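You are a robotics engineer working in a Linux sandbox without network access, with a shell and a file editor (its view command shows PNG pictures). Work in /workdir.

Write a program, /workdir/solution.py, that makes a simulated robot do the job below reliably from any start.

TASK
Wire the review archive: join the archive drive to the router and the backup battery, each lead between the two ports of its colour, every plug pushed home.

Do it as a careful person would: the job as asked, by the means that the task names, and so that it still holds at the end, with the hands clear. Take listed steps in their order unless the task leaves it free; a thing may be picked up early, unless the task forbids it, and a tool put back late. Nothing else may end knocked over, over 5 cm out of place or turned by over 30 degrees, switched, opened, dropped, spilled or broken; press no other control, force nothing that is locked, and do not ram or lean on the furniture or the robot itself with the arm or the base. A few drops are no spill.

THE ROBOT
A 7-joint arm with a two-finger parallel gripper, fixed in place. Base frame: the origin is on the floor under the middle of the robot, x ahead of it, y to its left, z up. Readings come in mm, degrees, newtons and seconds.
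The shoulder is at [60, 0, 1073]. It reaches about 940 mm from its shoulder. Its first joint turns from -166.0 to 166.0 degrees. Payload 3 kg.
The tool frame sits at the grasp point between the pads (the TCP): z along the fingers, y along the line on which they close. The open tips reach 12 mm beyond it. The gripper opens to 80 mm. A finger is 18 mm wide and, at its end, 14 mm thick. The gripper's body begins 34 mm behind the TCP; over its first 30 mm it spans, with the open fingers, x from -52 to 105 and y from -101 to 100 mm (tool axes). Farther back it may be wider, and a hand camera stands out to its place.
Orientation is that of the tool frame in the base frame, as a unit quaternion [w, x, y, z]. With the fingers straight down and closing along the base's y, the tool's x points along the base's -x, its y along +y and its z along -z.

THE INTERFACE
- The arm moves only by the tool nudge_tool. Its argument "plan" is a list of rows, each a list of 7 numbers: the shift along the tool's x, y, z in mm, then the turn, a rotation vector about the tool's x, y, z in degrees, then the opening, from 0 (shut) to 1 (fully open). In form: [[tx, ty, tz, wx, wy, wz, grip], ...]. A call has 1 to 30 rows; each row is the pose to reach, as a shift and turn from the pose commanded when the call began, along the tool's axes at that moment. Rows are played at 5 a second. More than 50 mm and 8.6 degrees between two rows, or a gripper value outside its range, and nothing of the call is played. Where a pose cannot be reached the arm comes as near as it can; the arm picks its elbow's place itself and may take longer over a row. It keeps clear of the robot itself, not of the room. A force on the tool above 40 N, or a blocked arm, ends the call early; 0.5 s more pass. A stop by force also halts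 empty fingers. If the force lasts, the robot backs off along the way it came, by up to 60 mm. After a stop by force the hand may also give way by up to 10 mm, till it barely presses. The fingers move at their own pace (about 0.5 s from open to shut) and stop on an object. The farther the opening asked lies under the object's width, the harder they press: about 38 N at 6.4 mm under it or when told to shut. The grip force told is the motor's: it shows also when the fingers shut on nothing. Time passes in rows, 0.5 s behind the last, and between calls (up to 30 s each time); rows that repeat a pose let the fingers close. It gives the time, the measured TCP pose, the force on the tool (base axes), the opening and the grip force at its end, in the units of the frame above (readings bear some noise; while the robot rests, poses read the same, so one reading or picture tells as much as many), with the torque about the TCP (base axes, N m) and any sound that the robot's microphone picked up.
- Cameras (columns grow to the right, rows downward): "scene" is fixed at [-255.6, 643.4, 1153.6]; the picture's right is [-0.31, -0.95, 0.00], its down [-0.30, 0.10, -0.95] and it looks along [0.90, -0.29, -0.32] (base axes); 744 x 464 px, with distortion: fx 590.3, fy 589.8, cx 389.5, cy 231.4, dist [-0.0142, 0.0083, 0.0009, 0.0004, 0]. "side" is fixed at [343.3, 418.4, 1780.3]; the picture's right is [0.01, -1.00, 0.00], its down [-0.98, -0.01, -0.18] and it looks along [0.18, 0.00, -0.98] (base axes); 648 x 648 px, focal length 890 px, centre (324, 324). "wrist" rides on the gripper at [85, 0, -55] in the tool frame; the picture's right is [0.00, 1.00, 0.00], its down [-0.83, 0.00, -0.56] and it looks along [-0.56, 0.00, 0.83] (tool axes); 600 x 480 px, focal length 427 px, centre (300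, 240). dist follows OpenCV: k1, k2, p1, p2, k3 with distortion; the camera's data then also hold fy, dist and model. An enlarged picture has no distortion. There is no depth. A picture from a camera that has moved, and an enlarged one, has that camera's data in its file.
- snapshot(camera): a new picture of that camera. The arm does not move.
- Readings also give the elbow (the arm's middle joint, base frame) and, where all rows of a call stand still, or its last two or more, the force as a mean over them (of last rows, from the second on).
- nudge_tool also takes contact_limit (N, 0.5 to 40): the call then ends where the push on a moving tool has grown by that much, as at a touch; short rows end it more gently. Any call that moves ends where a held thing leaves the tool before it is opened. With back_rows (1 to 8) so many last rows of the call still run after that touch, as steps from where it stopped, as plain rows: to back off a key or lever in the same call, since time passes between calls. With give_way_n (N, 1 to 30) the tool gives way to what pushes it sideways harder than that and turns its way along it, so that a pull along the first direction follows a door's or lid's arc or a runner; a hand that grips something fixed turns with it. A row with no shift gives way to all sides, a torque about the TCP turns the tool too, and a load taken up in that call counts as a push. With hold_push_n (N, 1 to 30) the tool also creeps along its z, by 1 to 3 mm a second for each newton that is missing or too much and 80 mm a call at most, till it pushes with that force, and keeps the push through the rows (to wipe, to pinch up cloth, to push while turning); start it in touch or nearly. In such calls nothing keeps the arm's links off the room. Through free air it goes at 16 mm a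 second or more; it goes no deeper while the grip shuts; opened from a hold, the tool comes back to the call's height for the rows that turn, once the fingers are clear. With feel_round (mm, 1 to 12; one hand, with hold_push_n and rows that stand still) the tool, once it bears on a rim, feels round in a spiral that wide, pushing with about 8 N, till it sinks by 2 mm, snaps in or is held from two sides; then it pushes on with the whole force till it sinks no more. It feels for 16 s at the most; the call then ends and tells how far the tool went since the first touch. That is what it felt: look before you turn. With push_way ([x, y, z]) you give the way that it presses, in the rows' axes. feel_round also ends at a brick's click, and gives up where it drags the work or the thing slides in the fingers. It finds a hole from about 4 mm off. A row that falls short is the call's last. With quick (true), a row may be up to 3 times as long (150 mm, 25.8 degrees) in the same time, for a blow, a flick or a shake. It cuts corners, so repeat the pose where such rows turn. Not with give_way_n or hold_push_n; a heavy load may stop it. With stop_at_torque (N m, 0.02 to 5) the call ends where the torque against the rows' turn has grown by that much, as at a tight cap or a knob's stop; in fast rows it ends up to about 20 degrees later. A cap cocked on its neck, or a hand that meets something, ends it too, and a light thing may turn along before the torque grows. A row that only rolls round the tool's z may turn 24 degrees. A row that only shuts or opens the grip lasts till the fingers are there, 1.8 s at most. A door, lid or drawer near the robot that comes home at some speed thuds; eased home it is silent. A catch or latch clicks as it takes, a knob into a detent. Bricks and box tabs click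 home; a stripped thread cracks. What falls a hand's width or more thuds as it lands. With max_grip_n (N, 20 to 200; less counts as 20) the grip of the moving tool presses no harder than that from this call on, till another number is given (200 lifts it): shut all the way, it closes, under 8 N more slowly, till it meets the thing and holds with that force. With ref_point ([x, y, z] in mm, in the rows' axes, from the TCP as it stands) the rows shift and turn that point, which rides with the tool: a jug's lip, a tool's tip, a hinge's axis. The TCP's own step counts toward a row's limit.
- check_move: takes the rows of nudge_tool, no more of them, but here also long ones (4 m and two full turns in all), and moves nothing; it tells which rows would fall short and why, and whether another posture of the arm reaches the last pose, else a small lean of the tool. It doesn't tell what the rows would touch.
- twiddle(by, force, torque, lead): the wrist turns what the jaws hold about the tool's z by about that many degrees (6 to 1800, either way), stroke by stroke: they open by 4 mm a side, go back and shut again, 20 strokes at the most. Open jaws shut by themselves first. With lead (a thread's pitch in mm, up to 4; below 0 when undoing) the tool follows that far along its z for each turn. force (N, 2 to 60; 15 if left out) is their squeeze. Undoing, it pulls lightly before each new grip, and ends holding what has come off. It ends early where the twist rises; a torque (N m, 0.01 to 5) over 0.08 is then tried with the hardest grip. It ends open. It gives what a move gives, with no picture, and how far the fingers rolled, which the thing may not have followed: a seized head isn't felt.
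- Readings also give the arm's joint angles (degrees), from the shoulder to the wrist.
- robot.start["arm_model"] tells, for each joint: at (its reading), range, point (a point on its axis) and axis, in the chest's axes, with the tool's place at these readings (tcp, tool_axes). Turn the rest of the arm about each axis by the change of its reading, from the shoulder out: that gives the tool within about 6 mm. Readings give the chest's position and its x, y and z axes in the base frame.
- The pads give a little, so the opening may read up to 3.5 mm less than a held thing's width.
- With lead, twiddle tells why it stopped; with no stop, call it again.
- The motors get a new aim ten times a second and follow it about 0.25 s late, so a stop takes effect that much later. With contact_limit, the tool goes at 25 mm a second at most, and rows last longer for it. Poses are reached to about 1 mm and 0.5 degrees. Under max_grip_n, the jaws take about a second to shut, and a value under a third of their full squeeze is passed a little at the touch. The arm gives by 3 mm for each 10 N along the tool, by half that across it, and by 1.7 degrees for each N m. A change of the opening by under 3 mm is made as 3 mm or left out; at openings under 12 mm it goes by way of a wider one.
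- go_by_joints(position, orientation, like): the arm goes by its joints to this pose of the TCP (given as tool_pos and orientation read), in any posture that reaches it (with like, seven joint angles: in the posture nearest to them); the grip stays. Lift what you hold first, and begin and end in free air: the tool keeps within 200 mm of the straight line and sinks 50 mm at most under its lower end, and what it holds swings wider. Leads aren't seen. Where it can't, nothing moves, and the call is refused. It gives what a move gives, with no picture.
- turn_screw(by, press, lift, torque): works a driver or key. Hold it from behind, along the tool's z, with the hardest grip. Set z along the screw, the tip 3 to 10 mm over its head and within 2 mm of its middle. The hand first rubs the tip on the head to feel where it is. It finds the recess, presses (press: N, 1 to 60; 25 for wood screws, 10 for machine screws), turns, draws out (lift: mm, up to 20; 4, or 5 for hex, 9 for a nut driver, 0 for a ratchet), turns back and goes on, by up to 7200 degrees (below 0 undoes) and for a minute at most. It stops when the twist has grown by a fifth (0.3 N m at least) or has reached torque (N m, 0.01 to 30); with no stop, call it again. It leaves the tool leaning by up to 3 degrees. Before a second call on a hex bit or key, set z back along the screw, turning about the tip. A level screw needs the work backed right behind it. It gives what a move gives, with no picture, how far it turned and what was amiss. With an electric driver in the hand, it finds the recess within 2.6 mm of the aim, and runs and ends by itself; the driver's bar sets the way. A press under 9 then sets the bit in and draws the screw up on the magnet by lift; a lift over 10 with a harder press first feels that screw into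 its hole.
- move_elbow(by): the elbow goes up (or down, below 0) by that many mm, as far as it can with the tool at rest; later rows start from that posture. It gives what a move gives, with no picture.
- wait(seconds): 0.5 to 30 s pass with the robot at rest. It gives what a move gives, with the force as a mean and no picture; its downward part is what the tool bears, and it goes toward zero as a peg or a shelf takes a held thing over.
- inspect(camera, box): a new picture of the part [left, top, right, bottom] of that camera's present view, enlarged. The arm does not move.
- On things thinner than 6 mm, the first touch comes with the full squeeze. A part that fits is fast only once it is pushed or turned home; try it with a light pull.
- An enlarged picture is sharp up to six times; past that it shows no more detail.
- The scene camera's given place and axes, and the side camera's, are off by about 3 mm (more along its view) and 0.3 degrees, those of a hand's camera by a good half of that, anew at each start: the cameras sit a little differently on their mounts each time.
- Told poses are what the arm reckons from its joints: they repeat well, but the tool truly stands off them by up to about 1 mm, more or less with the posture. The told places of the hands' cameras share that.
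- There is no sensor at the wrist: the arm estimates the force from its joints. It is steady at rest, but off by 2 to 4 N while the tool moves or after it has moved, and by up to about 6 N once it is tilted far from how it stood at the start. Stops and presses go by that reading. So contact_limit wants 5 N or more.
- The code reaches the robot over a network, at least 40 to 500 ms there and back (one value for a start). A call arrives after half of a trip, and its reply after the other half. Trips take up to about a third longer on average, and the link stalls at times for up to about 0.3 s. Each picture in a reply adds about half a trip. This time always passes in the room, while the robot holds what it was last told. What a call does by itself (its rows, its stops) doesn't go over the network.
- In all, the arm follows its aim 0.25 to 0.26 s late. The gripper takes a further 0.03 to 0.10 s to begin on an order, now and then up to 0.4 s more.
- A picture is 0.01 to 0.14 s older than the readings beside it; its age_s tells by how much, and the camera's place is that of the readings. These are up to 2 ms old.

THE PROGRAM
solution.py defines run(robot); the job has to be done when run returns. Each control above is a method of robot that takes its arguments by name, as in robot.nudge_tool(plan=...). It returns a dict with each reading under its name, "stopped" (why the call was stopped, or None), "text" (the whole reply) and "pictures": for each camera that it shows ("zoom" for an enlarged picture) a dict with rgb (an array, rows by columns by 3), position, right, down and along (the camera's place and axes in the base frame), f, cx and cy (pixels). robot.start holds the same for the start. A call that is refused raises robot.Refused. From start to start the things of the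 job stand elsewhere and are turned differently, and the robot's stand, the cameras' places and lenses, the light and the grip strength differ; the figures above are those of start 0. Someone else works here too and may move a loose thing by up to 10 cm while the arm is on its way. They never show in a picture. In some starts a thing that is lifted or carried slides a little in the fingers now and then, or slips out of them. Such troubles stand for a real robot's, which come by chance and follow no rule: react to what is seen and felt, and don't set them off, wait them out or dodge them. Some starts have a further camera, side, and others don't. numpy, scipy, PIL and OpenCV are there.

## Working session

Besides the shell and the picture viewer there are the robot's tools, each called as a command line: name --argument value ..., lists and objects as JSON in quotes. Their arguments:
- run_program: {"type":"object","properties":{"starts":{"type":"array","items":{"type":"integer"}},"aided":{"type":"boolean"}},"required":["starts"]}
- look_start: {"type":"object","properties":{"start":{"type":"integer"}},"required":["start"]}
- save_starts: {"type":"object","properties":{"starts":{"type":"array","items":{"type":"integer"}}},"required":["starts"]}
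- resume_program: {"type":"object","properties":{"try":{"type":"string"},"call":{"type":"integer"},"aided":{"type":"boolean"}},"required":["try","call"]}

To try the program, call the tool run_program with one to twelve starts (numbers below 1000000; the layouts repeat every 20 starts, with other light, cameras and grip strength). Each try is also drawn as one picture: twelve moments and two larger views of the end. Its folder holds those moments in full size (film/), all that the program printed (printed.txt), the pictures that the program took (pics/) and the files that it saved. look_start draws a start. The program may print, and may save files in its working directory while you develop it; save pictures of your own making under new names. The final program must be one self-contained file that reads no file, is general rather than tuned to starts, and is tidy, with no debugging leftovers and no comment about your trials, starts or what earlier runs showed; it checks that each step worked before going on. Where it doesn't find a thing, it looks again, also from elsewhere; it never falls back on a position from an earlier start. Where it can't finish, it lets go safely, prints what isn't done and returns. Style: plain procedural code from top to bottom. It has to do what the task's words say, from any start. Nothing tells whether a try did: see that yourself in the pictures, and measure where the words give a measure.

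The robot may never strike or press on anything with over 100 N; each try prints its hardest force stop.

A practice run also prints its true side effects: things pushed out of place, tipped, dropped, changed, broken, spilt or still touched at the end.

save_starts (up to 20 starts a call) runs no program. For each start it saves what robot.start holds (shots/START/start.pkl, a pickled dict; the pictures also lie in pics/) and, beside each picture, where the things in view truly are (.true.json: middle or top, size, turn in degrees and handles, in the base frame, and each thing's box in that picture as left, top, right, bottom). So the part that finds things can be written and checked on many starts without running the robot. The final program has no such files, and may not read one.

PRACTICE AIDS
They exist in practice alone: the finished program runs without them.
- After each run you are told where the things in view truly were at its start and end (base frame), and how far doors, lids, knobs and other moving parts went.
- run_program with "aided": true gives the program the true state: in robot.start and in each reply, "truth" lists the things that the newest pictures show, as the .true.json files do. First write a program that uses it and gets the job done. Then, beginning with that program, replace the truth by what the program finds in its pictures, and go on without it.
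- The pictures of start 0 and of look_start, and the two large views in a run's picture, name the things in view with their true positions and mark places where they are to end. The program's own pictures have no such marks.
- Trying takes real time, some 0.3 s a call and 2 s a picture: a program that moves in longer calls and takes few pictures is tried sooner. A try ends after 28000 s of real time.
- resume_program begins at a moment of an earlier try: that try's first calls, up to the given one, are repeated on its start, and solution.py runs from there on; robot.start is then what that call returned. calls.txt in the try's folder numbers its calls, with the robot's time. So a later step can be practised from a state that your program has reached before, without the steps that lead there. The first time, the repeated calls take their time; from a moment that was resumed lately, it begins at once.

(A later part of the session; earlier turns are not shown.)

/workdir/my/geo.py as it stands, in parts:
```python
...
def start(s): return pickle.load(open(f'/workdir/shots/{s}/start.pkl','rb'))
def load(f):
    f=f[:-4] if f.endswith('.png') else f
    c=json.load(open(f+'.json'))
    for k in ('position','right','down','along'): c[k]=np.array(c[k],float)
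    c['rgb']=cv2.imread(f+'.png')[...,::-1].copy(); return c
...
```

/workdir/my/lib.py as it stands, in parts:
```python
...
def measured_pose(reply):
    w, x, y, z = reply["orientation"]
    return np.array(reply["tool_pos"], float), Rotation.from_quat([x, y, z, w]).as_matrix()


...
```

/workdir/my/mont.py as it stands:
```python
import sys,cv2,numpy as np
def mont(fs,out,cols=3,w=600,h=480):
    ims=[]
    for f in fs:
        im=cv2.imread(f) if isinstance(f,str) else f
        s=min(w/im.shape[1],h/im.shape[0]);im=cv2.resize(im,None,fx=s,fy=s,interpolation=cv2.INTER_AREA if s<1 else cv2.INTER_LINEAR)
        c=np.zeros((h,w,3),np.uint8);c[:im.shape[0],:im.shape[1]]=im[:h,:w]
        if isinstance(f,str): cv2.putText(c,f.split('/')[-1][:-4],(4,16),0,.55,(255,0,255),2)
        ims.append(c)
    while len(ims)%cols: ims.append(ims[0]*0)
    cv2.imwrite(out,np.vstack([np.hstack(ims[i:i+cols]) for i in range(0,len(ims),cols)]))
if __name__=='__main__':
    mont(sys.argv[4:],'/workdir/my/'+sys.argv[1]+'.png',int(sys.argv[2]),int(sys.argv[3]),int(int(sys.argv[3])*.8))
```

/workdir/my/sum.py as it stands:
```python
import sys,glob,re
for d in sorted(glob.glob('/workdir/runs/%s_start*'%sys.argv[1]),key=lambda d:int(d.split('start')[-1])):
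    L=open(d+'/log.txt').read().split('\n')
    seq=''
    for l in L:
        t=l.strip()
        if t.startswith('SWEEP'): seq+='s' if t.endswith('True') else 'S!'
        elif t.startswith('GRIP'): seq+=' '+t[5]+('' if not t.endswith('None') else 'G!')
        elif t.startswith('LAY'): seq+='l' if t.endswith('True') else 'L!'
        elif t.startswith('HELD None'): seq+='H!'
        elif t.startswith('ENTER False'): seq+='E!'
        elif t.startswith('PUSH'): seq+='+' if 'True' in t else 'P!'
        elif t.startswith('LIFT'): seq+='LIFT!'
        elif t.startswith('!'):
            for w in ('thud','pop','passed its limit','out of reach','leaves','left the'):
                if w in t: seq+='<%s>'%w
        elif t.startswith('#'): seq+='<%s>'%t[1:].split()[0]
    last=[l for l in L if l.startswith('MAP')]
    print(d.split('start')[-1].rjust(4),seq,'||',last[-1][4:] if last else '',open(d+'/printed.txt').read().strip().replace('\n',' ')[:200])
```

run_program --starts '[3,4,6,7,8,9,10,11]'

```text
start 3: the program ran to its end; ended at 876 s after 379 calls; force stops 5, the hardest at 42 N; side effects: none; picture: runs/016_start3/film.png
truly, at the start (base frame, mm): blue lead middle [454.0, 547.0, 743.0]; blue plug middle [348.0, 683.0, 746.0], turned 39.0 degrees; blue plug middle [563.0, 414.0, 746.0], turned -141.0 degrees; green lead middle [596.0, 437.0, 743.0]; green plug middle [451.0, 561.0, 746.0], turned 49.0 degrees; green plug middle [739.0, 312.0, 746.0], turned -131.0 degrees; red lead middle [492.0, 389.0, 743.0]; red plug middle [383.0, 545.0, 746.0], turned 34.0 degrees; red plug middle [598.0, 230.0, 746.0], turned -146.0 degrees
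truly, at the end (base frame, mm): blue lead middle [411.0, 545.0, 772.0]; blue plug middle [437.0, 649.0, 789.0], turned -44.0 degrees; blue plug middle [515.0, 572.0, 788.0], turned -45.0 degrees; green lead middle [551.0, 400.0, 766.0]; green plug middle [556.0, 527.0, 788.0], turned -44.0 degrees; green plug middle [676.0, 407.0, 789.0], turned -46.0 degrees; red lead middle [592.0, 353.0, 764.0]; red plug middle [596.0, 482.0, 788.0], turned -44.0 degrees; red plug middle [721.0, 354.0, 786.0], turned -45.0 degrees; medium star middle [292.0, 783.0, 779.0], turned -45.0 degrees; large star middle [248.0, 827.0, 790.0], turned -45.0 degrees

start 4: the program ran to its end; ended at 792 s after 394 calls; force stops 2, the hardest at 43 N; side effects: none; picture: runs/016_start4/film.png
truly, at the start (base frame, mm): blue lead middle [451.0, 460.0, 743.0]; blue plug middle [334.0, 584.0, 746.0], turned 41.0 degrees; blue plug middle [585.0, 354.0, 746.0], turned -127.0 degrees; green lead middle [542.0, 360.0, 744.0]; green plug middle [433.0, 516.0, 746.0], turned 35.0 degrees; green plug middle [650.0, 203.0, 746.0], turned -145.0 degrees; red lead middle [378.0, 360.0, 743.0]; red plug middle [230.0, 481.0, 746.0], turned 50.0 degrees; red plug middle [523.0, 236.0, 746.0], turned -130.0 degrees
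truly, at the end (base frame, mm): blue lead middle [446.0, 440.0, 773.0]; blue plug middle [472.0, 543.0, 789.0], turned -45.0 degrees; blue plug middle [550.0, 465.0, 788.0], turned -45.0 degrees; green lead middle [582.0, 294.0, 765.0]; green plug middle [591.0, 421.0, 789.0], turned -43.0 degrees; green plug middle [708.0, 299.0, 787.0], turned -49.0 degrees; red lead middle [632.0, 249.0, 769.0]; red plug middle [634.0, 379.0, 789.0], turned -45.0 degrees; red plug middle [761.0, 252.0, 788.0], turned -44.0 degrees; medium star middle [327.0, 677.0, 779.0], turned -45.0 degrees; large star middle [284.0, 721.0, 790.0], turned -45.0 degrees

start 6: the program ran to its end; ended at 776 s after 345 calls; force stops 0; side effects: none; picture: runs/016_start6/film.png
truly, at the start (base frame, mm): blue lead middle [463.0, 519.0, 743.0]; blue plug middle [330.0, 628.0, 746.0], turned 54.0 degrees; blue plug middle [584.0, 396.0, 746.0], turned -139.0 degrees; green lead middle [635.0, 398.0, 743.0]; green plug middle [514.0, 546.0, 746.0], turned 39.0 degrees; green plug middle [753.0, 249.0, 746.0], turned -141.0 degrees; red lead middle [400.0, 452.0, 743.0]; red plug middle [255.0, 576.0, 746.0], turned 49.0 degrees; red plug middle [543.0, 326.0, 746.0], turned -131.0 degrees
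truly, at the end (base frame, mm): blue lead middle [446.0, 510.0, 773.0]; blue plug middle [472.0, 614.0, 789.0], turned -45.0 degrees; blue plug middle [550.0, 536.0, 788.0], turned -44.0 degrees; green lead middle [586.0, 365.0, 767.0]; green plug middle [591.0, 492.0, 788.0], turned -44.0 degrees; green plug middle [711.0, 372.0, 789.0], turned -45.0 degrees; red lead middle [631.0, 321.0, 770.0]; red plug middle [634.0, 450.0, 789.0], turned -45.0 degrees; red plug middle [760.0, 322.0, 788.0], turned -45.0 degrees; medium star middle [327.0, 747.0, 779.0], turned -45.0 degrees; large star middle [284.0, 791.0, 790.0], turned -45.0 degrees

start 7: the program ran to its end; ended at 714 s after 305 calls; force stops 0; side effects: none; picture: runs/016_start7/film.png
truly, at the start (base frame, mm): blue lead middle [451.0, 328.0, 743.0]; blue plug middle [331.0, 452.0, 746.0], turned 44.0 degrees; blue plug middle [572.0, 205.0, 746.0], turned -136.0 degrees; green lead middle [562.0, 165.0, 743.0]; green plug middle [414.0, 285.0, 746.0], turned 51.0 degrees; green plug middle [709.0, 44.0, 746.0], turned -129.0 degrees; red lead middle [403.0, 210.0, 743.0]; red plug middle [289.0, 362.0, 746.0], turned 36.0 degrees; red plug middle [515.0, 55.0, 746.0], turned -144.0 degrees
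truly, at the end (base frame, mm): blue lead middle [375.0, 369.0, 773.0]; blue plug middle [402.0, 473.0, 789.0], turned -45.0 degrees; blue plug middle [479.0, 394.0, 788.0], turned -45.0 degrees; green lead middle [515.0, 223.0, 767.0]; green plug middle [521.0, 350.0, 788.0], turned -43.0 degrees; green plug middle [640.0, 231.0, 789.0], turned -47.0 degrees; red lead middle [561.0, 179.0, 770.0]; red plug middle [563.0, 309.0, 789.0], turned -45.0 degrees; red plug middle [690.0, 181.0, 788.0], turned -44.0 degrees; medium star middle [257.0, 606.0, 779.0], turned -45.0 degrees; large star middle [213.0, 650.0, 790.0], turned -45.0 degrees

start 8: the program ran to its end; ended at 683 s after 301 calls; force stops 1, the hardest at 40 N; side effects: none; picture: runs/016_start8/film.png
truly, at the start (base frame, mm): blue lead middle [334.0, 440.0, 743.0]; blue plug middle [221.0, 571.0, 746.0], turned 41.0 degrees; blue plug middle [448.0, 311.0, 746.0], turned -139.0 degrees; green lead middle [461.0, 255.0, 743.0]; green plug middle [312.0, 373.0, 746.0], turned 51.0 degrees; green plug middle [609.0, 136.0, 746.0], turned -129.0 degrees; red lead middle [406.0, 224.0, 743.0]; red plug middle [250.0, 334.0, 746.0], turned 54.0 degrees; red plug middle [560.0, 111.0, 746.0], turned -126.0 degrees
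truly, at the end (base frame, mm): blue lead middle [305.0, 440.0, 773.0]; blue plug middle [331.0, 543.0, 789.0], turned -45.0 degrees; blue plug middle [409.0, 466.0, 788.0], turned -45.0 degrees; green lead middle [445.0, 294.0, 766.0]; green plug middle [450.0, 421.0, 788.0], turned -44.0 degrees; green plug middle [570.0, 301.0, 789.0], turned -45.0 degrees; red lead middle [489.0, 250.0, 769.0]; red plug middle [493.0, 379.0, 789.0], turned -44.0 degrees; red plug middle [618.0, 251.0, 788.0], turned -46.0 degrees; medium star middle [186.0, 677.0, 779.0], turned -45.0 degrees; large star middle [142.0, 721.0, 790.0], turned -45.0 degrees

start 9: the program ran to its end; ended at 629 s after 316 calls; force stops 1, the hardest at 44 N; side effects: none; picture: runs/016_start9/film.png
truly, at the start (base frame, mm): blue lead middle [553.0, 418.0, 743.0]; blue plug middle [430.0, 537.0, 746.0], turned 46.0 degrees; blue plug middle [682.0, 303.0, 746.0], turned -132.0 degrees; green lead middle [548.0, 325.0, 743.0]; green plug middle [384.0, 422.0, 746.0], turned 59.0 degrees; green plug middle [711.0, 226.0, 746.0], turned -121.0 degrees; red lead middle [456.0, 498.0, 744.0]; red plug middle [288.0, 587.0, 746.0], turned 57.0 degrees; red plug middle [628.0, 416.0, 746.0], turned -115.0 degrees
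truly, at the end (base frame, mm): blue lead middle [446.0, 510.0, 773.0]; blue plug middle [473.0, 614.0, 789.0], turned -45.0 degrees; blue plug middle [550.0, 536.0, 788.0], turned -45.0 degrees; green lead middle [586.0, 366.0, 766.0]; green plug middle [591.0, 492.0, 789.0], turned -45.0 degrees; green plug middle [712.0, 372.0, 788.0], turned -45.0 degrees; red lead middle [631.0, 320.0, 767.0]; red plug middle [634.0, 450.0, 788.0], turned -44.0 degrees; red plug middle [760.0, 322.0, 788.0], turned -45.0 degrees; medium star middle [328.0, 747.0, 779.0], turned -45.0 degrees; large star middle [284.0, 791.0, 790.0], turned -45.0 degrees

start 10: the program ran to its end; ended at 557 s after 280 calls; force stops 0; side effects: none; picture: runs/016_start10/film.png
truly, at the start (base frame, mm): blue lead middle [487.0, 386.0, 743.0]; blue plug middle [370.0, 513.0, 746.0], turned 43.0 degrees; blue plug middle [605.0, 260.0, 746.0], turned -137.0 degrees; green lead middle [567.0, 350.0, 743.0]; green plug middle [411.0, 459.0, 747.0], turned 55.0 degrees; green plug middle [721.0, 238.0, 746.0], turned -125.0 degrees; red lead middle [571.0, 216.0, 743.0]; red plug middle [430.0, 345.0, 746.0], turned 47.0 degrees; red plug middle [708.0, 84.0, 746.0], turned -133.0 degrees
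truly, at the end (base frame, mm): blue lead middle [446.0, 439.0, 773.0]; blue plug middle [473.0, 543.0, 789.0], turned -45.0 degrees; blue plug middle [551.0, 465.0, 788.0], turned -45.0 degrees; green lead middle [587.0, 293.0, 767.0]; green plug middle [592.0, 421.0, 788.0], turned -44.0 degrees; green plug middle [712.0, 301.0, 789.0], turned -44.0 degrees; red lead middle [542.0, 187.0, 743.0]; red plug middle [406.0, 320.0, 746.0], turned 45.0 degrees; red plug middle [677.0, 52.0, 746.0], turned -135.0 degrees
Not done: 1 of the green ports have no plug.
Not done: 2 of the red ports have no plug.

start 11: the program ran to its end; ended at 614 s after 318 calls; force stops 0; side effects: none; picture: runs/016_start11/film.png
truly, at the start (base frame, mm): blue lead middle [320.0, 439.0, 743.0]; blue plug middle [189.0, 551.0, 746.0], turned 48.0 degrees; blue plug middle [458.0, 336.0, 746.0], turned -128.0 degrees; green lead middle [480.0, 312.0, 743.0]; green plug middle [314.0, 406.0, 746.0], turned 59.0 degrees; green plug middle [647.0, 220.0, 746.0], turned -119.0 degrees; red lead middle [201.0, 457.0, 743.0]; red plug middle [117.0, 629.0, 746.0], turned 20.0 degrees; red plug middle [288.0, 287.0, 746.0], turned -154.0 degrees; medium star middle [115.0, 747.0, 779.0], turned -45.0 degrees; large star middle [71.0, 791.0, 790.0], turned -45.0 degrees
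truly, at the end (base frame, mm): blue lead middle [109.0, 564.0, 743.0]; blue plug middle [-16.0, 682.0, 746.0], turned 53.0 degrees; blue plug middle [227.0, 438.0, 746.0], turned -136.0 degrees; green lead middle [374.0, 364.0, 767.0]; green plug middle [379.0, 492.0, 788.0], turned -44.0 degrees; green plug middle [499.0, 372.0, 789.0], turned -45.0 degrees; red lead middle [419.0, 321.0, 770.0]; red plug middle [421.0, 449.0, 789.0], turned -45.0 degrees; red plug middle [549.0, 323.0, 788.0], turned -45.0 degrees; medium star middle [115.0, 747.0, 779.0], turned -45.0 degrees; large star middle [71.0, 791.0, 790.0], turned -45.0 degrees
Not done: 2 of the blue ports have no plug.
```

```bash
cd /workdir && python3 my/sum.py 016
```

```text
   3  rlss gls bls b+ b<passed its limit>P!+ g<passed its limit>P!+ g<passed its limit>+ r<passed its limit>+ r<passed its limit>+ || 15 t=876  | in: b-0.2 b-1.4 g-0.7 r2.9 g-1.3 r2.4 
   4  rl gls bl gl bl gl bl g<passed its limit>+ g+ b+ b+ r<passed its limit>+ r+ || 16 t=792  | in: b-0.1 b1.1 g0.8 r0.7 g5.8 r1.4 
   6  rls gls blss b+ g+ g+ r+ b+ r+ || 15 t=776  | in: b-2.6 b1.0 g1.2 r-2.0 g2.0 r2.3 
   7  rl gls bl b+ b+ g+ g+ r+ r+ || 12 t=713  | in: b-1.3 b0.8 g1.3 r0.4 g0.6 r0.5 
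   8  rl gls bl b+ b+ g+ g+ r<passed its limit>+ r+ || 12 t=682  | in: b-1.6 b0.7 g0.6 r1.2 g0.6 r2.5 
   9 s rl rls bl b+ b+ g+ g+ r<passed its limit>+ r+ || 13 t=629  | in: b0.1 b0.5 g0.6 r-0.1 g0.7 r2.0 
  10  rl rls gls bl b+ b+ g+ g+LIFT! || 11 t=495 g(289,161,6)-80 r(-57,215,6)87 r(321,213,6)-88 | in: b-3.4 b0.3 g0.4 Not done: 1 of the green ports have no plug. Not done: 2 of the red ports have no plug.
  11 s rls blsss g+ss g+ r+ r+ || 15 t=614 b(-410,159,6)99 b(-72,159,6)-88 | in: g1.2 r1.6 g0.3 r-0.0 Not done: 2 of the blue ports have no plug.
```

```bash
cd /workdir && for s in 3 4; do echo == $s; grep -v 'fit [12]\|HELD\|mount' runs/016_start$s/log.txt | cut -c1-200; done; for s in 8 9; do grep -B3 -A2 'passed its' runs/016_start$s/log.txt | cut -c1-200; done
```

```text
== 3
MAP 1 t=54 b(-255,50,6)82 b(81,87,6)-93 g(-98,63,6)90 g(279,36,6)-85 r(-135,122,6)78 r(237,192,6)-97 | in: 
     ! (199,109,10) t=66 F [-1.4, -0.6, 1.1] op 3.0 stopped in row 14: the force on the tool changed by as much  []
MAP 2 t=87 b(-254,52,6)83 b(82,85,6)-96 g(-97,63,6)95 g(281,31,6)-84 r(240,189,6)-100 r(-133,123,6)79 | in: 
  GRIP r(-133,123,6)79 [15.0, 2.2, 5.0, 34.0] op 15.0 [-2.4 -0.  10.4] pitch 15.0
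  LAY (-148,214,0) 93 True
MAP 3 t=141 b(-254,52,6)83 b(83,85,6)-96 g(-96,63,6)95 g(281,31,6)-84 r(232,183,6)-84 r(-145,213,6)95 | in: 
  SWEEP (107,39,15) tilt 21 to (107,140,15) True
MAP 4 t=180 b(-255,51,6)83 b(67,145,6)-112 g(263,57,6)-48 g(-81,71,6)63 r(231,184,6)-84 r(-146,212,6)95 | in: 
  SWEEP (229,48,14) tilt 15 to (229,111,14) True
MAP 5 t=216 b(68,145,6)-112 b(-255,51,6)83 g(280,102,6)-68 g(-80,70,6)63 r(231,184,6)-84 r(-146,212,6)91 | in: 
  GRIP g(280,102,6)-68 [15.0, 2.2, 5.0, 34.0] op 15.0 [-2.4  0.  10.5] pitch 15.0
  LAY (409,155,0) -99 True
MAP 6 t=271 b(-254,51,6)83 b(68,145,6)-112 g(412,152,6)-96 g(38,96,6)79 r(231,184,6)-84 r(-146,212,6)95 | in: 
  SWEEP (-197,40,15) tilt 21 to (-197,139,15) True
MAP 7 t=309 b(-255,134,6)75 b(81,147,6)-92 g(412,152,6)-100 g(37,96,6)83 r(231,184,6)-84 r(-146,212,6)95 | in: 
  GRIP b(-255,134,6)75 [15.0, 2.2, 5.0, 34.0] op 15.0 [-2.4 -0.  10.4] pitch 15.0
  LAY (-409,159,0) 91 True
MAP 8 t=364 b(-409,159,6)91 b(-71,152,6)-84 g(412,152,6)-96 g(38,97,6)79 r(231,184,6)-84 r(-146,212,6)95 | in: 
  SWEEP (47,74,16) tilt 8 to (47,99,16) True
MAP 9 t=398 b(-409,158,6)91 b(-71,152,6)-88 g(412,152,6)-96 g(36,114,6)87 r(232,184,6)-84 r(-145,212,6)91 | in: 
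  GRIP b(-71,152,6)-88 [15.0, 2.2, 5.0, 34.0] op 15.0 [-2.4 -0.  10.5] pitch 15.0
     ! (-61,23,64) t=445 F [-1.4, -1.3, -1.6] op 15.0 stopped in row 3: it sank and bears again, or is held from t []
  ENTER True gap 6.3 off [0.7 0.8]
     ! (-61,15,62) t=451 F [-12.5, -14.2, 1.7] op 14.8 None ['heard: snap']
  PUSH True gap -1.4 F 6 t=452
MAP 10 t=471 b(-304,167,6)87 g(35,114,6)87 g(411,152,6)-96 r(231,184,6)-84 r(-146,213,6)95 | in: b-1.2
  GRIP b(-304,167,6)87 [15.0, 2.2, 5.0, 34.0] op 15.0 [-2.4 -0.  10.4] pitch 15.0
     ! (-171,22,68) t=514 F [-2.6, -1.1, -1.4] op 15.0 stopped in row 3: it sank and bears again, or is held from t []
  ENTER True gap 9.5 off [1.3 5.8]
     ! (-171,22,67) t=520 F [-4.3, -3.6, 1.5] op 15.0 stopped in row 3: the force on the tool passed its limit at  []
  PUSH False gap 9.1 F 6 t=521
     ! (-171,21,63) t=541 F [-2.9, -0.8, -0.8] op 15.0 stopped in row 3: it sank and bears again, or is held from t []
  ENTER True gap 2.6 off [0.6 0. ]
     ! (-171,16,61) t=547 F [-19.2, -19.7, 5.1] op 15.0 None ['heard: snap']
  PUSH True gap -3.0 F 7 t=549
MAP 11 t=567 g(35,114,6)91 g(412,152,6)-96 r(232,184,6)-84 r(-146,213,6)95 | in: b-0.3 b-1.9
  GRIP g(35,114,6)91 [15.0, 2.2, 5.0, 34.0] op 15.0 [-2.4 -0.  10.5] pitch 15.0
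  ENTER True gap 4.9 off [0. 1.]
     ! (-2,21,67) t=619 F [-4.0, -5.2, 1.0] op 15.0 stopped in row 4: the force on the tool passed its limit at  []
  PUSH False gap 4.7 F 8 t=620
     ! (-1,18,63) t=636 F [-2.3, -2.3, -0.2] op 15.0 stopped in row 3: it sank and bears again, or is held from t []
  ENTER True gap -1.5 off [ 0.4 -0.3]
     ! (-1,18,63) t=640 F [-17.6, -14.8, 5.7] op 15.0 None ['heard: snap']
  PUSH True gap -2.0 F 3 t=641
MAP 12 t=660 g(290,160,6)-80 r(232,184,6)-84 r(-146,212,6)95 | in: b-0.5 b-2.0 g-0.4
  GRIP g(290,160,6)-80 [15.0, 2.2, 5.0, 34.0] op 15.0 [-2.4  0.  10.4] pitch 15.0
     ! (167,18,63) t=702 F [-2.2, -2.5, -2.2] op 15.0 stopped in row 3: it sank and bears again, or is held from t []
  ENTER True gap 3.6 off [1.3 1.8]
     ! (168,13,62) t=710 F [1.4, 1.9, -2.7] op 15.0 stopped in row 4: the force on the tool passed its limit at  ['heard: snap']
  PUSH True gap -0.9 F 2 t=711
MAP 13 t=730 r(232,185,6)-84 r(-146,212,6)91 | in: b2.0 b-0.7 g-0.2 g0.8
  GRIP r(232,185,6)-84 [15.0, 2.2, 5.0, 34.0] op 15.0 [-2.4 -0.  10.5] pitch 15.0
     ! (237,19,66) t=769 F [-2.2, -1.4, 0.1] op 15.0 stopped in row 3: it sank and bears again, or is held from t []
  ENTER True gap 3.6 off [0.9 2.2]
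     ! (237,17,66) t=775 F [-5.5, -5.1, 1.6] op 15.0 stopped in row 3: the force on the tool passed its limit at  []
  PUSH True gap 2.3 F 8 t=776
MAP 14 t=795 r(-33,208,6)95 | in: b-0.8 b-1.3 g-0.2 g-0.2 r3.3
  GRIP r(-33,208,6)95 [15.0, 2.2, 5.0, 34.0] op 15.0 [-2.4 -0.  10.4] pitch 15.0
  ENTER True gap 3.8 off [-0.  1.]
     ! (59,17,64) t=854 F [-5.3, -1.9, 3.1] op 15.0 stopped in row 4: the force on the tool passed its limit at  []
  PUSH True gap 2.3 F 6 t=855
MAP 15 t=876  | in: b-0.2 b-1.4 g-0.7 r2.9 g-1.3 r2.4
== 4
MAP 1 t=37 b(-293,79,6)86 b(39,65,6)-81 g(194,125,6)-97 g(-177,58,6)78 r(-296,225,6)94 r(81,192,6)-81 | in: 
     ! (159,190,12) t=47 F [-0.6, -1.5, 0.3] op 4.1 stopped in row 13: the force on the tool changed by as much  []
MAP 2 t=64 b(39,66,6)-81 b(-293,80,6)86 g(194,127,6)-101 g(-178,59,6)78 r(-296,226,6)94 r(81,193,6)-81 | in: 
  GRIP r(81,193,6)-81 [15.0, 2.2, 5.0, 34.0] op 15.0 [-2.4  0.  10.5] pitch 15.0
  LAY (93,215,0) -88 True
MAP 3 t=108 b(-294,80,6)86 b(39,66,6)-81 g(194,126,6)-97 g(-178,58,6)78 r(-285,223,6)90 r(92,215,6)-85 | in: 
  GRIP g(194,126,6)-97 [15.0, 2.2, 5.0, 34.0] op 15.0 [-2.4  0.  10.5] pitch 15.0
  LAY (409,155,0) -99 True
MAP 4 t=160 b(-245,85,6)82 b(92,79,6)-73 g(416,153,6)-89 g(52,77,6)66 r(93,215,6)-89 r(-285,224,6)90 | in: 
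  SWEEP (-236,64,17) tilt 15 to (-236,119,17) True
MAP 5 t=191 b(-242,138,6)98 b(93,79,6)-73 g(416,153,6)-89 g(52,77,6)66 r(-285,224,6)90 r(93,215,6)-85 | in: 
  GRIP b(-242,138,6)98 [15.0, 2.2, 5.0, 34.0] op 15.0 [-2.4  0.  10.4] pitch 15.0
  LAY (-410,159,0) 99 True
MAP 6 t=240 b(-418,160,6)86 b(-89,110,6)-73 g(242,148,6)-89 g(-132,110,6)70 r(-285,223,6)90 r(93,215,6)-89 | in: 
  GRIP g(242,148,6)-89 [15.0, 2.2, 5.0, 34.0] op 15.0 [-2.4  0.  10.4] pitch 15.0
  LAY (409,155,0) -94 True
MAP 7 t=290 b(-252,163,6)90 b(80,118,6)-61 g(415,155,6)-89 g(44,122,6)74 r(-285,223,6)90 r(93,215,6)-85 | in: 
  GRIP b(-252,163,6)90 [15.0, 2.2, 5.0, 34.0] op 15.0 [-2.4 -0.  10.3] pitch 15.0
  LAY (-410,159,0) 94 True
MAP 8 t=340 b(-417,159,6)82 b(-88,131,6)-77 g(243,162,6)-89 g(-130,129,6)66 r(-285,223,6)90 r(93,215,6)-85 | in: 
  GRIP g(243,162,6)-89 [15.0, 2.2, 5.0, 34.0] op 15.0 [-2.4 -0.  10.5] pitch 15.0
  LAY (409,155,0) -92 True
MAP 9 t=390 b(-252,172,6)86 b(80,128,6)-61 g(415,154,6)-81 g(42,131,6)78 r(-285,223,6)90 r(93,215,6)-89 | in: 
  GRIP b(-252,172,6)86 [15.0, 2.2, 5.0, 34.0] op 15.0 [-2.4  0.  10.4] pitch 15.0
  LAY (-410,159,0) 93 True
MAP 10 t=440 b(-416,160,6)82 b(-85,136,6)-73 g(244,166,6)-85 g(-128,135,6)70 r(-286,223,6)90 r(93,215,6)-85 | in: 
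  GRIP g(244,166,6)-85 [15.0, 2.2, 5.0, 34.0] op 15.0 [-2.3  0.  10.6] pitch 15.0
     ! (170,21,61) t=484 F [1.3, -1.2, 0.6] op 15.0 stopped in row 3: it sank and bears again, or is held from t []
  ENTER True gap 1.6 off [0.6 1.4]
     ! (170,21,61) t=489 F [-5.2, -4.1, 4.6] op 15.0 stopped in row 4: the force on the tool passed its limit at  []
  PUSH True gap 1.4 F 8 t=490
MAP 11 t=506 b(-413,161,6)82 b(-79,135,6)-65 g(-120,138,6)70 r(92,215,6)-85 r(-285,223,6)86 | in: g4.7
  GRIP g(-120,138,6)70 [15.0, 5.0, 5.0, 32.0] op 15.3 [-1.5  0.  13.6] pitch 15.0
     ! (2,18,60) t=546 F [-0.1, -1.8, 1.4] op 15.0 stopped in row 3: it sank and bears again, or is held from t ['heard: snap']
  ENTER True gap 0.5 off [-0.6  1.5]
  PUSH True gap 0.5 F 2 t=549
MAP 12 t=564 b(-78,137,6)-69 b(-413,161,6)82 r(-285,223,6)90 r(93,215,6)-85 | in: g0.6 g5.4
  GRIP b(-78,137,6)-69 [15.0, 2.2, 5.0, 34.0] op 15.0 [-2.3 -0.  10.6] pitch 15.0
     ! (-58,20,59) t=595 F [-0.4, -2.9, 0.3] op 15.0 stopped in row 3: it sank and bears again, or is held from t ['heard: snap']
  ENTER True gap -1.8 off [ 0.3 -0.3]
  PUSH True gap -2.0 F 2 t=598
MAP 13 t=613 b(-305,172,6)90 r(-284,224,6)90 r(93,215,6)-85 | in: b1.2 g1.7 g5.7
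  GRIP b(-305,172,6)90 [15.0, 2.2, 5.0, 34.0] op 15.0 [-2.4 -0.  10.4] pitch 15.0
     ! (-168,15,58) t=648 F [-1.2, -2.5, -1.2] op 15.0 stopped in row 3: it sank and bears again, or is held from t ['heard: snap']
  ENTER True gap 0.0 off [0.2 1.1]
  PUSH True gap -0.0 F 6 t=651
MAP 14 t=666 r(93,215,6)-89 r(-284,223,6)90 | in: b-2.1 b0.6 g0.8 g5.3
  GRIP r(93,215,6)-89 [15.0, 2.2, 5.0, 34.0] op 15.0 [-2.3 -0.  10.7] pitch 15.0
  ENTER True gap 1.9 off [0. 1.]
     ! (241,20,59) t=720 F [-13.5, -11.9, 0.1] op 15.0 None ['heard: snap']
     ! (241,20,59) t=721 F [-3.4, -3.8, 0.6] op 15.0 stopped in row 3: the force on the tool passed its limit at  []
  PUSH True gap -1.1 F 5 t=721
MAP 15 t=737 r(-34,216,6)98 | in: b0.8 b1.1 g1.2 g5.4 r1.6
  GRIP r(-34,216,6)98 [15.0, 2.2, 5.0, 34.0] op 15.0 [-2.4  0.  10.3] pitch 15.0
     ! (61,16,59) t=774 F [1.0, -0.7, -1.4] op 15.0 stopped in row 3: it sank and bears again, or is held from t ['heard: snap']
  ENTER True gap 0.4 off [-0.1  1.2]
  PUSH True gap 0.5 F 2 t=776
MAP 16 t=792  | in: b-0.1 b1.1 g0.8 r0.7 g5.8 r1.4
  HELD [-2.9  0.4 10.3] pitch 13.7 op 15.0
     ! (239,20,59) t=582 F [-4.5, -3.5, 1.6] op 15.0 stopped in row 3: it sank and bears again, or is held from t []
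  ENTER True gap 2.4 off [0.9 1.5]
     ! (239,19,60) t=589 F [-5.6, -4.6, 1.8] op 15.0 stopped in row 3: the force on the tool passed its limit at  []
  PUSH True gap 2.0 F 8 t=590
MAP 11 t=610 r(-38,210,6)94 | in: b-2.1 b0.2 g0.0 g-2.1 r1.4
  HELD [-2.1 -0.8 11. ] pitch 13.9 op 15.0
     ! (238,21,60) t=542 F [-2.0, -3.1, -1.5] op 15.0 stopped in row 3: it sank and bears again, or is held from t []
  ENTER True gap 4.4 off [0.  1.3]
     ! (239,19,60) t=548 F [-6.1, -4.1, 1.4] op 15.0 stopped in row 3: the force on the tool passed its limit at  []
  PUSH True gap 2.1 F 7 t=549
MAP 12 t=566 r(-38,212,6)98 | in: b0.8 b1.3 g1.1 g1.5 r2.6
```

```bash
cd /workdir && grep 'fit 1\|HELD\|ENTER\|PUSH\|mount' runs/016_start3/log.txt | cut -c1-170; echo; grep 'fit 1\|HELD\|ENTER\|PUSH\|mount' runs/016_start4/log.txt | cut -c1-170; grep -n "grip_force" -r runs/016_start3/*.txt | head -3; ls runs/016_start3
```

```text
mount [-1.16  4.38 -4.3   0.2   0.22 -0.2 ] desk 743.2 yaw 45.1 z [790.6, 791.3, 791.2, 791.2, 791.4, 790.8, 791.7] y [-1.7, -0.5, -0.4, -0.0, 0.5, -0.1, 2.2]
mount [-0.47  3.16 -3.41  0.02  0.13 -0.2 ] desk 738.9 yaw 44.4 z [789.5, 790.0, 790.4, 790.4, 790.5, 790.0, 790.8] y [0.0, 1.1, 0.6, 0.3, 0.0, -1.6, -0.5]
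     fit 1 [ 0.2 -1.1 -1.1] [-0.2 -8.4 -0.3] 0.81
  HELD [-2.3 -1.1 11.6] pitch 6.6 op 15.0
  ENTER True gap 6.3 off [0.7 0.8]
  PUSH True gap -1.4 F 6 t=452
     fit 1 [-2.3 -1.1 -0.8] [  0.  -16.8   0.2] 0.88
  HELD [ 0.  -1.1 10.5] pitch -1.8 op 15.0
  ENTER True gap 9.5 off [1.3 5.8]
  PUSH False gap 9.1 F 6 t=521
     fit 1 [ 2.4 -1.3 -0.7] [-0.7 -9.7  0.7] 0.80
  HELD [-4.5 -1.3 11.7] pitch 5.3 op 15.0
  ENTER True gap 2.6 off [0.6 0. ]
  PUSH True gap -3.0 F 7 t=549
     fit 1 [ 0.8 -1.3 -0.4] [ 0.3 -8.5 -0.2] 0.81
  HELD [-3.  -1.3 11.1] pitch 6.5 op 15.0
  ENTER True gap 4.9 off [0. 1.]
  PUSH False gap 4.7 F 8 t=620
     fit 1 [ 2.6 -0.9 -1.5] [-0.3 -2.  -0.1] 0.65
  HELD [-4.5 -0.9 12.7] pitch 13.0 op 15.0
  ENTER True gap -1.5 off [ 0.4 -0.3]
  PUSH True gap -2.0 F 3 t=641
     fit 1 [-0.1 -1.3  0.1] [-0.4 -4.6 -0.6] 0.81
  HELD [-2.3 -1.3 10.3] pitch 10.4 op 15.0
  ENTER True gap 3.6 off [1.3 1.8]
  PUSH True gap -0.9 F 2 t=711
     fit 1 [ 0.7 -1.1 -1.3] [ 0.4 -8.6 -0.3] 0.81
  HELD [-2.7 -1.1 11.9] pitch 6.4 op 15.0
  ENTER True gap 3.6 off [0.9 2.2]
  PUSH True gap 2.3 F 8 t=776
     fit 1 [9.6 1.9 2. ] [ 3.3 -4.7  0.4] 0.56
     fit 1 [-0.9 -1.   0. ] [-0.1 -4.2 -0.5] 0.81
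  HELD [-1.5 -1.  10.2] pitch 10.8 op 15.0
  ENTER True gap 3.8 off [-0.  1.]
  PUSH True gap 2.3 F 6 t=855

mount [ 0.19  2.34 -1.32  0.19 -0.05 -0.13] desk 741.9 yaw 45.1 z [790.2, 790.0, 789.9, 789.9, 789.9, 789.8, 789.9] y [-0.1, -0.3, -0.0, 0.1, 0.1, 0.0, 0.1]
mount [ 0.17  0.89 -0.17  0.16 -0.05 -0.13] desk 740.2 yaw 45.1 z [788.4, 788.3, 788.2, 788.2, 788.2, 788.0, 788.2] y [-0.1, -0.2, -0.0, 0.1, 0.1, 0.0, 0.2]
     fit 1 [ 3.7  1.6 -0.8] [-0.  -2.2 -0.1] 0.88
  HELD [-5.7  1.6 12.3] pitch 12.8 op 15.0
  ENTER True gap 1.6 off [0.6 1.4]
  PUSH True gap 1.4 F 8 t=490
     fit 1 [-0.2  1.2  2. ] [-2.9  5.3 -0.2] 0.91
  HELD [-1.8  1.2 11.6] pitch 20.3 op 15.3
  ENTER True gap 0.5 off [-0.6  1.5]
  PUSH True gap 0.5 F 2 t=549
     fit 1 [ 5.1  1.6 -0.6] [-0.2 -2.3 -0.5] 0.91
  HELD [-7.   1.6 12.6] pitch 12.7 op 15.0
  ENTER True gap -1.8 off [ 0.3 -0.3]
  PUSH True gap -2.0 F 2 t=598
     fit 1 [-1.7  1.4  0.4] [-0.6 -0.6 -0.4] 0.86
  HELD [-0.8  1.4  9.5] pitch 14.4 op 15.0
  ENTER True gap 0.0 off [0.2 1.1]
  PUSH True gap -0.0 F 6 t=651
     fit 1 [ 3.7  1.8 -0.5] [-0.1 -2.1 -0.2] 0.91
  HELD [-5.8  1.8 12.1] pitch 12.9 op 15.0
  ENTER True gap 1.9 off [0. 1.]
  PUSH True gap -1.1 F 5 t=721
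     fit 1 [-1.   1.4  0. ] [-0.2 -1.3  0.4] 0.88
  HELD [-1.4  1.4 10.1] pitch 13.7 op 15.0
  ENTER True gap 0.4 off [-0.1  1.2]
  PUSH True gap 0.5 F 2 t=776
calls.txt
film
film.png
log.txt
map01.pkl
map02.pkl
map03.pkl
map04.pkl
map05.pkl
map06.pkl
map07.pkl
map08.pkl
map09.pkl
map10.pkl
map11.pkl
map12.pkl
map13.pkl
map14.pkl
map15.pkl
pics
printed.txt
solution.py
```

```bash
cd /workdir && p=runs/016_start3/pics; python3 my/mont.py m 4 400 $(ls $p/*zoom.png | tail -8) $(ls runs/016_start4/pics/*zoom.png | tail -6) $(ls runs/016_start8/pics/*zoom.png | tail -2)
```

```text
(no output)
```

View /workdir/my/m.png

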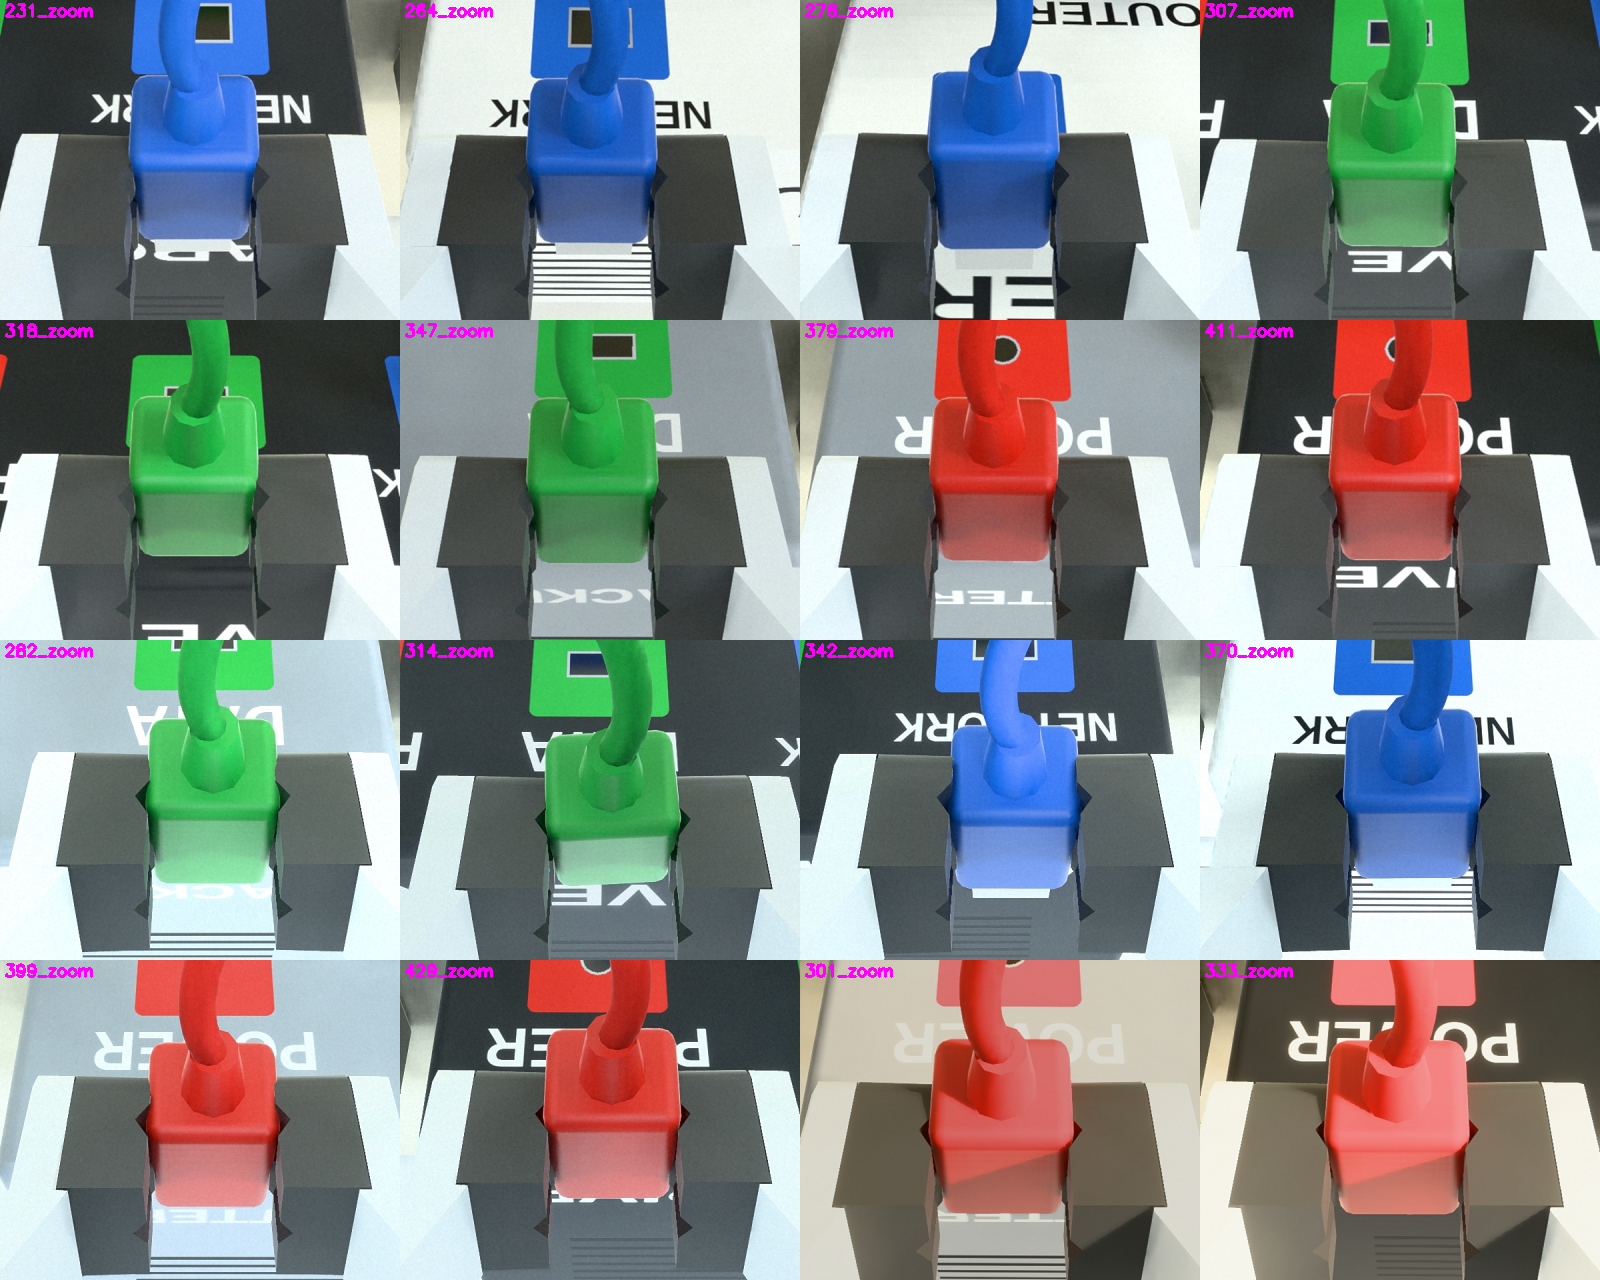

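```bash
cd /workdir && python3 - <<'EOF'
import json,glob,numpy as np
for d in sorted(glob.glob('runs/01[056]_start*'),key=lambda d:int(d.split('start')[-1])):
    j=json.load(open(d+'/pics/000_wrist.json'))
    print(d[5:],{k:j[k] for k in j if k in('f','cx','cy','position','along')})
EOF
awk '$2>570 && $2<592' runs/016_start8/calls.txt;  awk '$2>470 && $2<492' runs/016_start4/calls.txt; awk '$2>530 && $2<552' runs/016_start9/calls.txt; python3 - <<'EOF'
import pickle,numpy as np,sys
sys.path.insert(0,'/workdir/my')
from lib import *
for s in range(20):
    try: r=pickle.load(open(f'/workdir/shots/{s}/start.pkl','rb'))
    except Exception as e: continue
    pos,axes=measured_pose(r);p=r['pictures']['wrist']
    print(s,((p['position']-pos)@axes).round(1),(np.array(p['along'])@axes).round(2),p['f'],p['rgb'].shape)
EOF
```

```text
015_start0 {'position': [119.7, 448.7, 1148.7], 'along': [0.5623, 0.0011, -0.827], 'f': 426.8, 'cx': 300.0, 'cy': 240.0}
015_start1 {'position': [286.4, 419.3, 1119.2], 'along': [0.5634, 0.0018, -0.8262], 'f': 426.8, 'cx': 300.0, 'cy': 240.0}
015_start2 {'position': [-81.5, 410.2, 1088.4], 'along': [0.562, -0.002, -0.8271], 'f': 426.8, 'cx': 300.0, 'cy': 240.0}
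016_start3 {'position': [115.5, 414.0, 1085.7], 'along': [0.5615, -0.0037, -0.8275], 'f': 426.8, 'cx': 300.0, 'cy': 240.0}
016_start4 {'position': [318.2, 289.3, 1166.8], 'along': [0.5611, 0.0008, -0.8278], 'f': 426.8, 'cx': 300.0, 'cy': 240.0}
015_start5 {'position': [201.5, 454.2, 1120.7], 'along': [0.5622, -0.0002, -0.8271], 'f': 426.8, 'cx': 300.0, 'cy': 240.0}
016_start6 {'position': [337.3, 361.1, 1078.6], 'along': [0.5622, -0.0005, -0.827], 'f': 426.8, 'cx': 300.0, 'cy': 240.0}
016_start7 {'position': [313.0, 46.1, 1084.9], 'along': [0.5625, 0.0009, -0.8268], 'f': 426.8, 'cx': 300.0, 'cy': 240.0}
016_start8 {'position': [289.7, 309.4, 1169.4], 'along': [0.5621, -0.0009, -0.8271], 'f': 426.8, 'cx': 300.0, 'cy': 240.0}
016_start9 {'position': [159.6, 313.9, 1087.9], 'along': [0.5626, 0.0006, -0.8268], 'f': 426.8, 'cx': 300.0, 'cy': 240.0}
016_start10 {'position': [304.0, 164.5, 1174.3], 'along': [0.5625, 0.0001, -0.8268], 'f': 426.8, 'cx': 300.0, 'cy': 240.0}
010_start10 {'position': [304.0, 164.5, 1174.3], 'along': [0.5625, 0.0001, -0.8268], 'f': 426.8, 'cx': 300.0, 'cy': 240.0}
016_start11 {'position': [-123.2, 479.3, 1120.8], 'along': [0.5629, 0.0023, -0.8266], 'f': 426.8, 'cx': 300.0, 'cy': 240.0}
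010_start11 {'position': [-123.2, 479.3, 1120.8], 'along': [0.5629, 0.0023, -0.8266], 'f': 426.8, 'cx': 300.0, 'cy': 240.0}
010_start12 {'position': [353.1, 206.5, 1073.1], 'along': [0.5632, -0.0021, -0.8263], 'f': 426.8, 'cx': 300.0, 'cy': 240.0}
010_start13 {'position': [411.9, 50.9, 1099.9], 'along': [0.5619, -0.0011, -0.8272], 'f': 426.8, 'cx': 300.0, 'cy': 240.0}
010_start14 {'position': [302.5, -34.8, 1177.9], 'along': [0.5625, -0.0009, -0.8268], 'f': 426.8, 'cx': 300.0, 'cy': 240.0}
010_start15 {'position': [369.8, 113.4, 1118.8], 'along': [0.5634, 0.0003, -0.8262], 'f': 426.8, 'cx': 300.0, 'cy': 240.0}
010_start16 {'position': [346.6, 220.5, 1130.0], 'along': [0.5625, -0.0008, -0.8268], 'f': 426.8, 'cx': 300.0, 'cy': 240.0}
010_start17 {'position': [285.9, 94.0, 1149.0], 'along': [0.5615, 0.0001, -0.8275], 'f': 426.8, 'cx': 300.0, 'cy': 240.0}
010_start18 {'position': [311.3, 145.0, 1095.3], 'along': [0.5619, -0.0006, -0.8272], 'f': 426.8, 'cx': 300.0, 'cy': 240.0}
010_start19 {'position': [329.8, 121.5, 1092.3], 'along': [0.5617, 0.0003, -0.8273], 'f': 426.8, 'cx': 300.0, 'cy': 240.0}
257 570.2 s nudge_tool
258 582.2 s nudge_tool
259 583.9 s nudge_tool
260 585.6 s nudge_tool
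261 587.3 s nudge_tool
262 588.9 s nudge_tool
263 590.0 s nudge_tool
264 591.7 s nudge_tool
243 483.8 s nudge_tool
244 485.2 s nudge_tool
245 486.6 s nudge_tool
246 487.9 s nudge_tool
247 489.2 s nudge_tool
248 490.0 s nudge_tool
249 491.8 s nudge_tool
271 533.5 s nudge_tool
272 542.0 s nudge_tool
273 543.2 s nudge_tool
274 544.4 s nudge_tool
275 545.6 s nudge_tool
276 546.8 s nudge_tool
277 547.8 s nudge_tool
278 548.6 s nudge_tool
279 550.4 s nudge_tool
0 [ 85.4  -0.7 -54.6] [-0.56  0.    0.83] 426.8 (480, 600, 3)
1 [ 85.6   0.5 -54.9] [-0.56  0.    0.83] 426.8 (480, 600, 3)
2 [ 84.4   0.5 -54.9] [-0.56 -0.    0.83] 426.8 (480, 600, 3)
3 [ 85.3  -0.6 -54.7] [-0.56  0.    0.83] 426.8 (480, 600, 3)
4 [ 85.4   0.  -54.9] [-0.56  0.    0.83] 426.8 (480, 600, 3)
5 [ 85.4   0.3 -54.7] [-0.56 -0.    0.83] 426.8 (480, 600, 3)
6 [ 85.3   0.7 -55.2] [-0.56 -0.    0.83] 426.8 (480, 600, 3)
7 [ 84.8   0.7 -54.8] [-0.56  0.    0.83] 426.8 (480, 600, 3)
8 [ 84.5   0.2 -54.7] [-0.56  0.    0.83] 426.8 (480, 600, 3)
9 [ 85.1  -0.6 -54.8] [-0.56  0.    0.83] 426.8 (480, 600, 3)
10 [ 85.7  -0.1 -55. ] [-0.56  0.    0.83] 426.8 (480, 600, 3)
11 [ 84.4   0.  -54.9] [-0.56  0.    0.83] 426.8 (480, 600, 3)
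12 [ 86.    0.1 -54.8] [-0.56 -0.    0.83] 426.8 (480, 600, 3)
13 [ 85.5   0.  -54.3] [-0.56 -0.    0.83] 426.8 (480, 600, 3)
14 [ 85.1   0.7 -54.6] [-0.56 -0.    0.83] 426.8 (480, 600, 3)
15 [ 84.5   0.  -54.8] [-0.56  0.    0.83] 426.8 (480, 600, 3)
16 [ 85.1  -1.  -54.8] [-0.56 -0.    0.83] 426.8 (480, 600, 3)
17 [ 84.3  -0.1 -55.1] [-0.56  0.    0.83] 426.8 (480, 600, 3)
18 [ 85.5  -0.2 -55. ] [-0.56  0.    0.83] 426.8 (480, 600, 3)
19 [ 85.3  -0.1 -54.9] [-0.56  0.    0.83] 426.8 (480, 600, 3)
```

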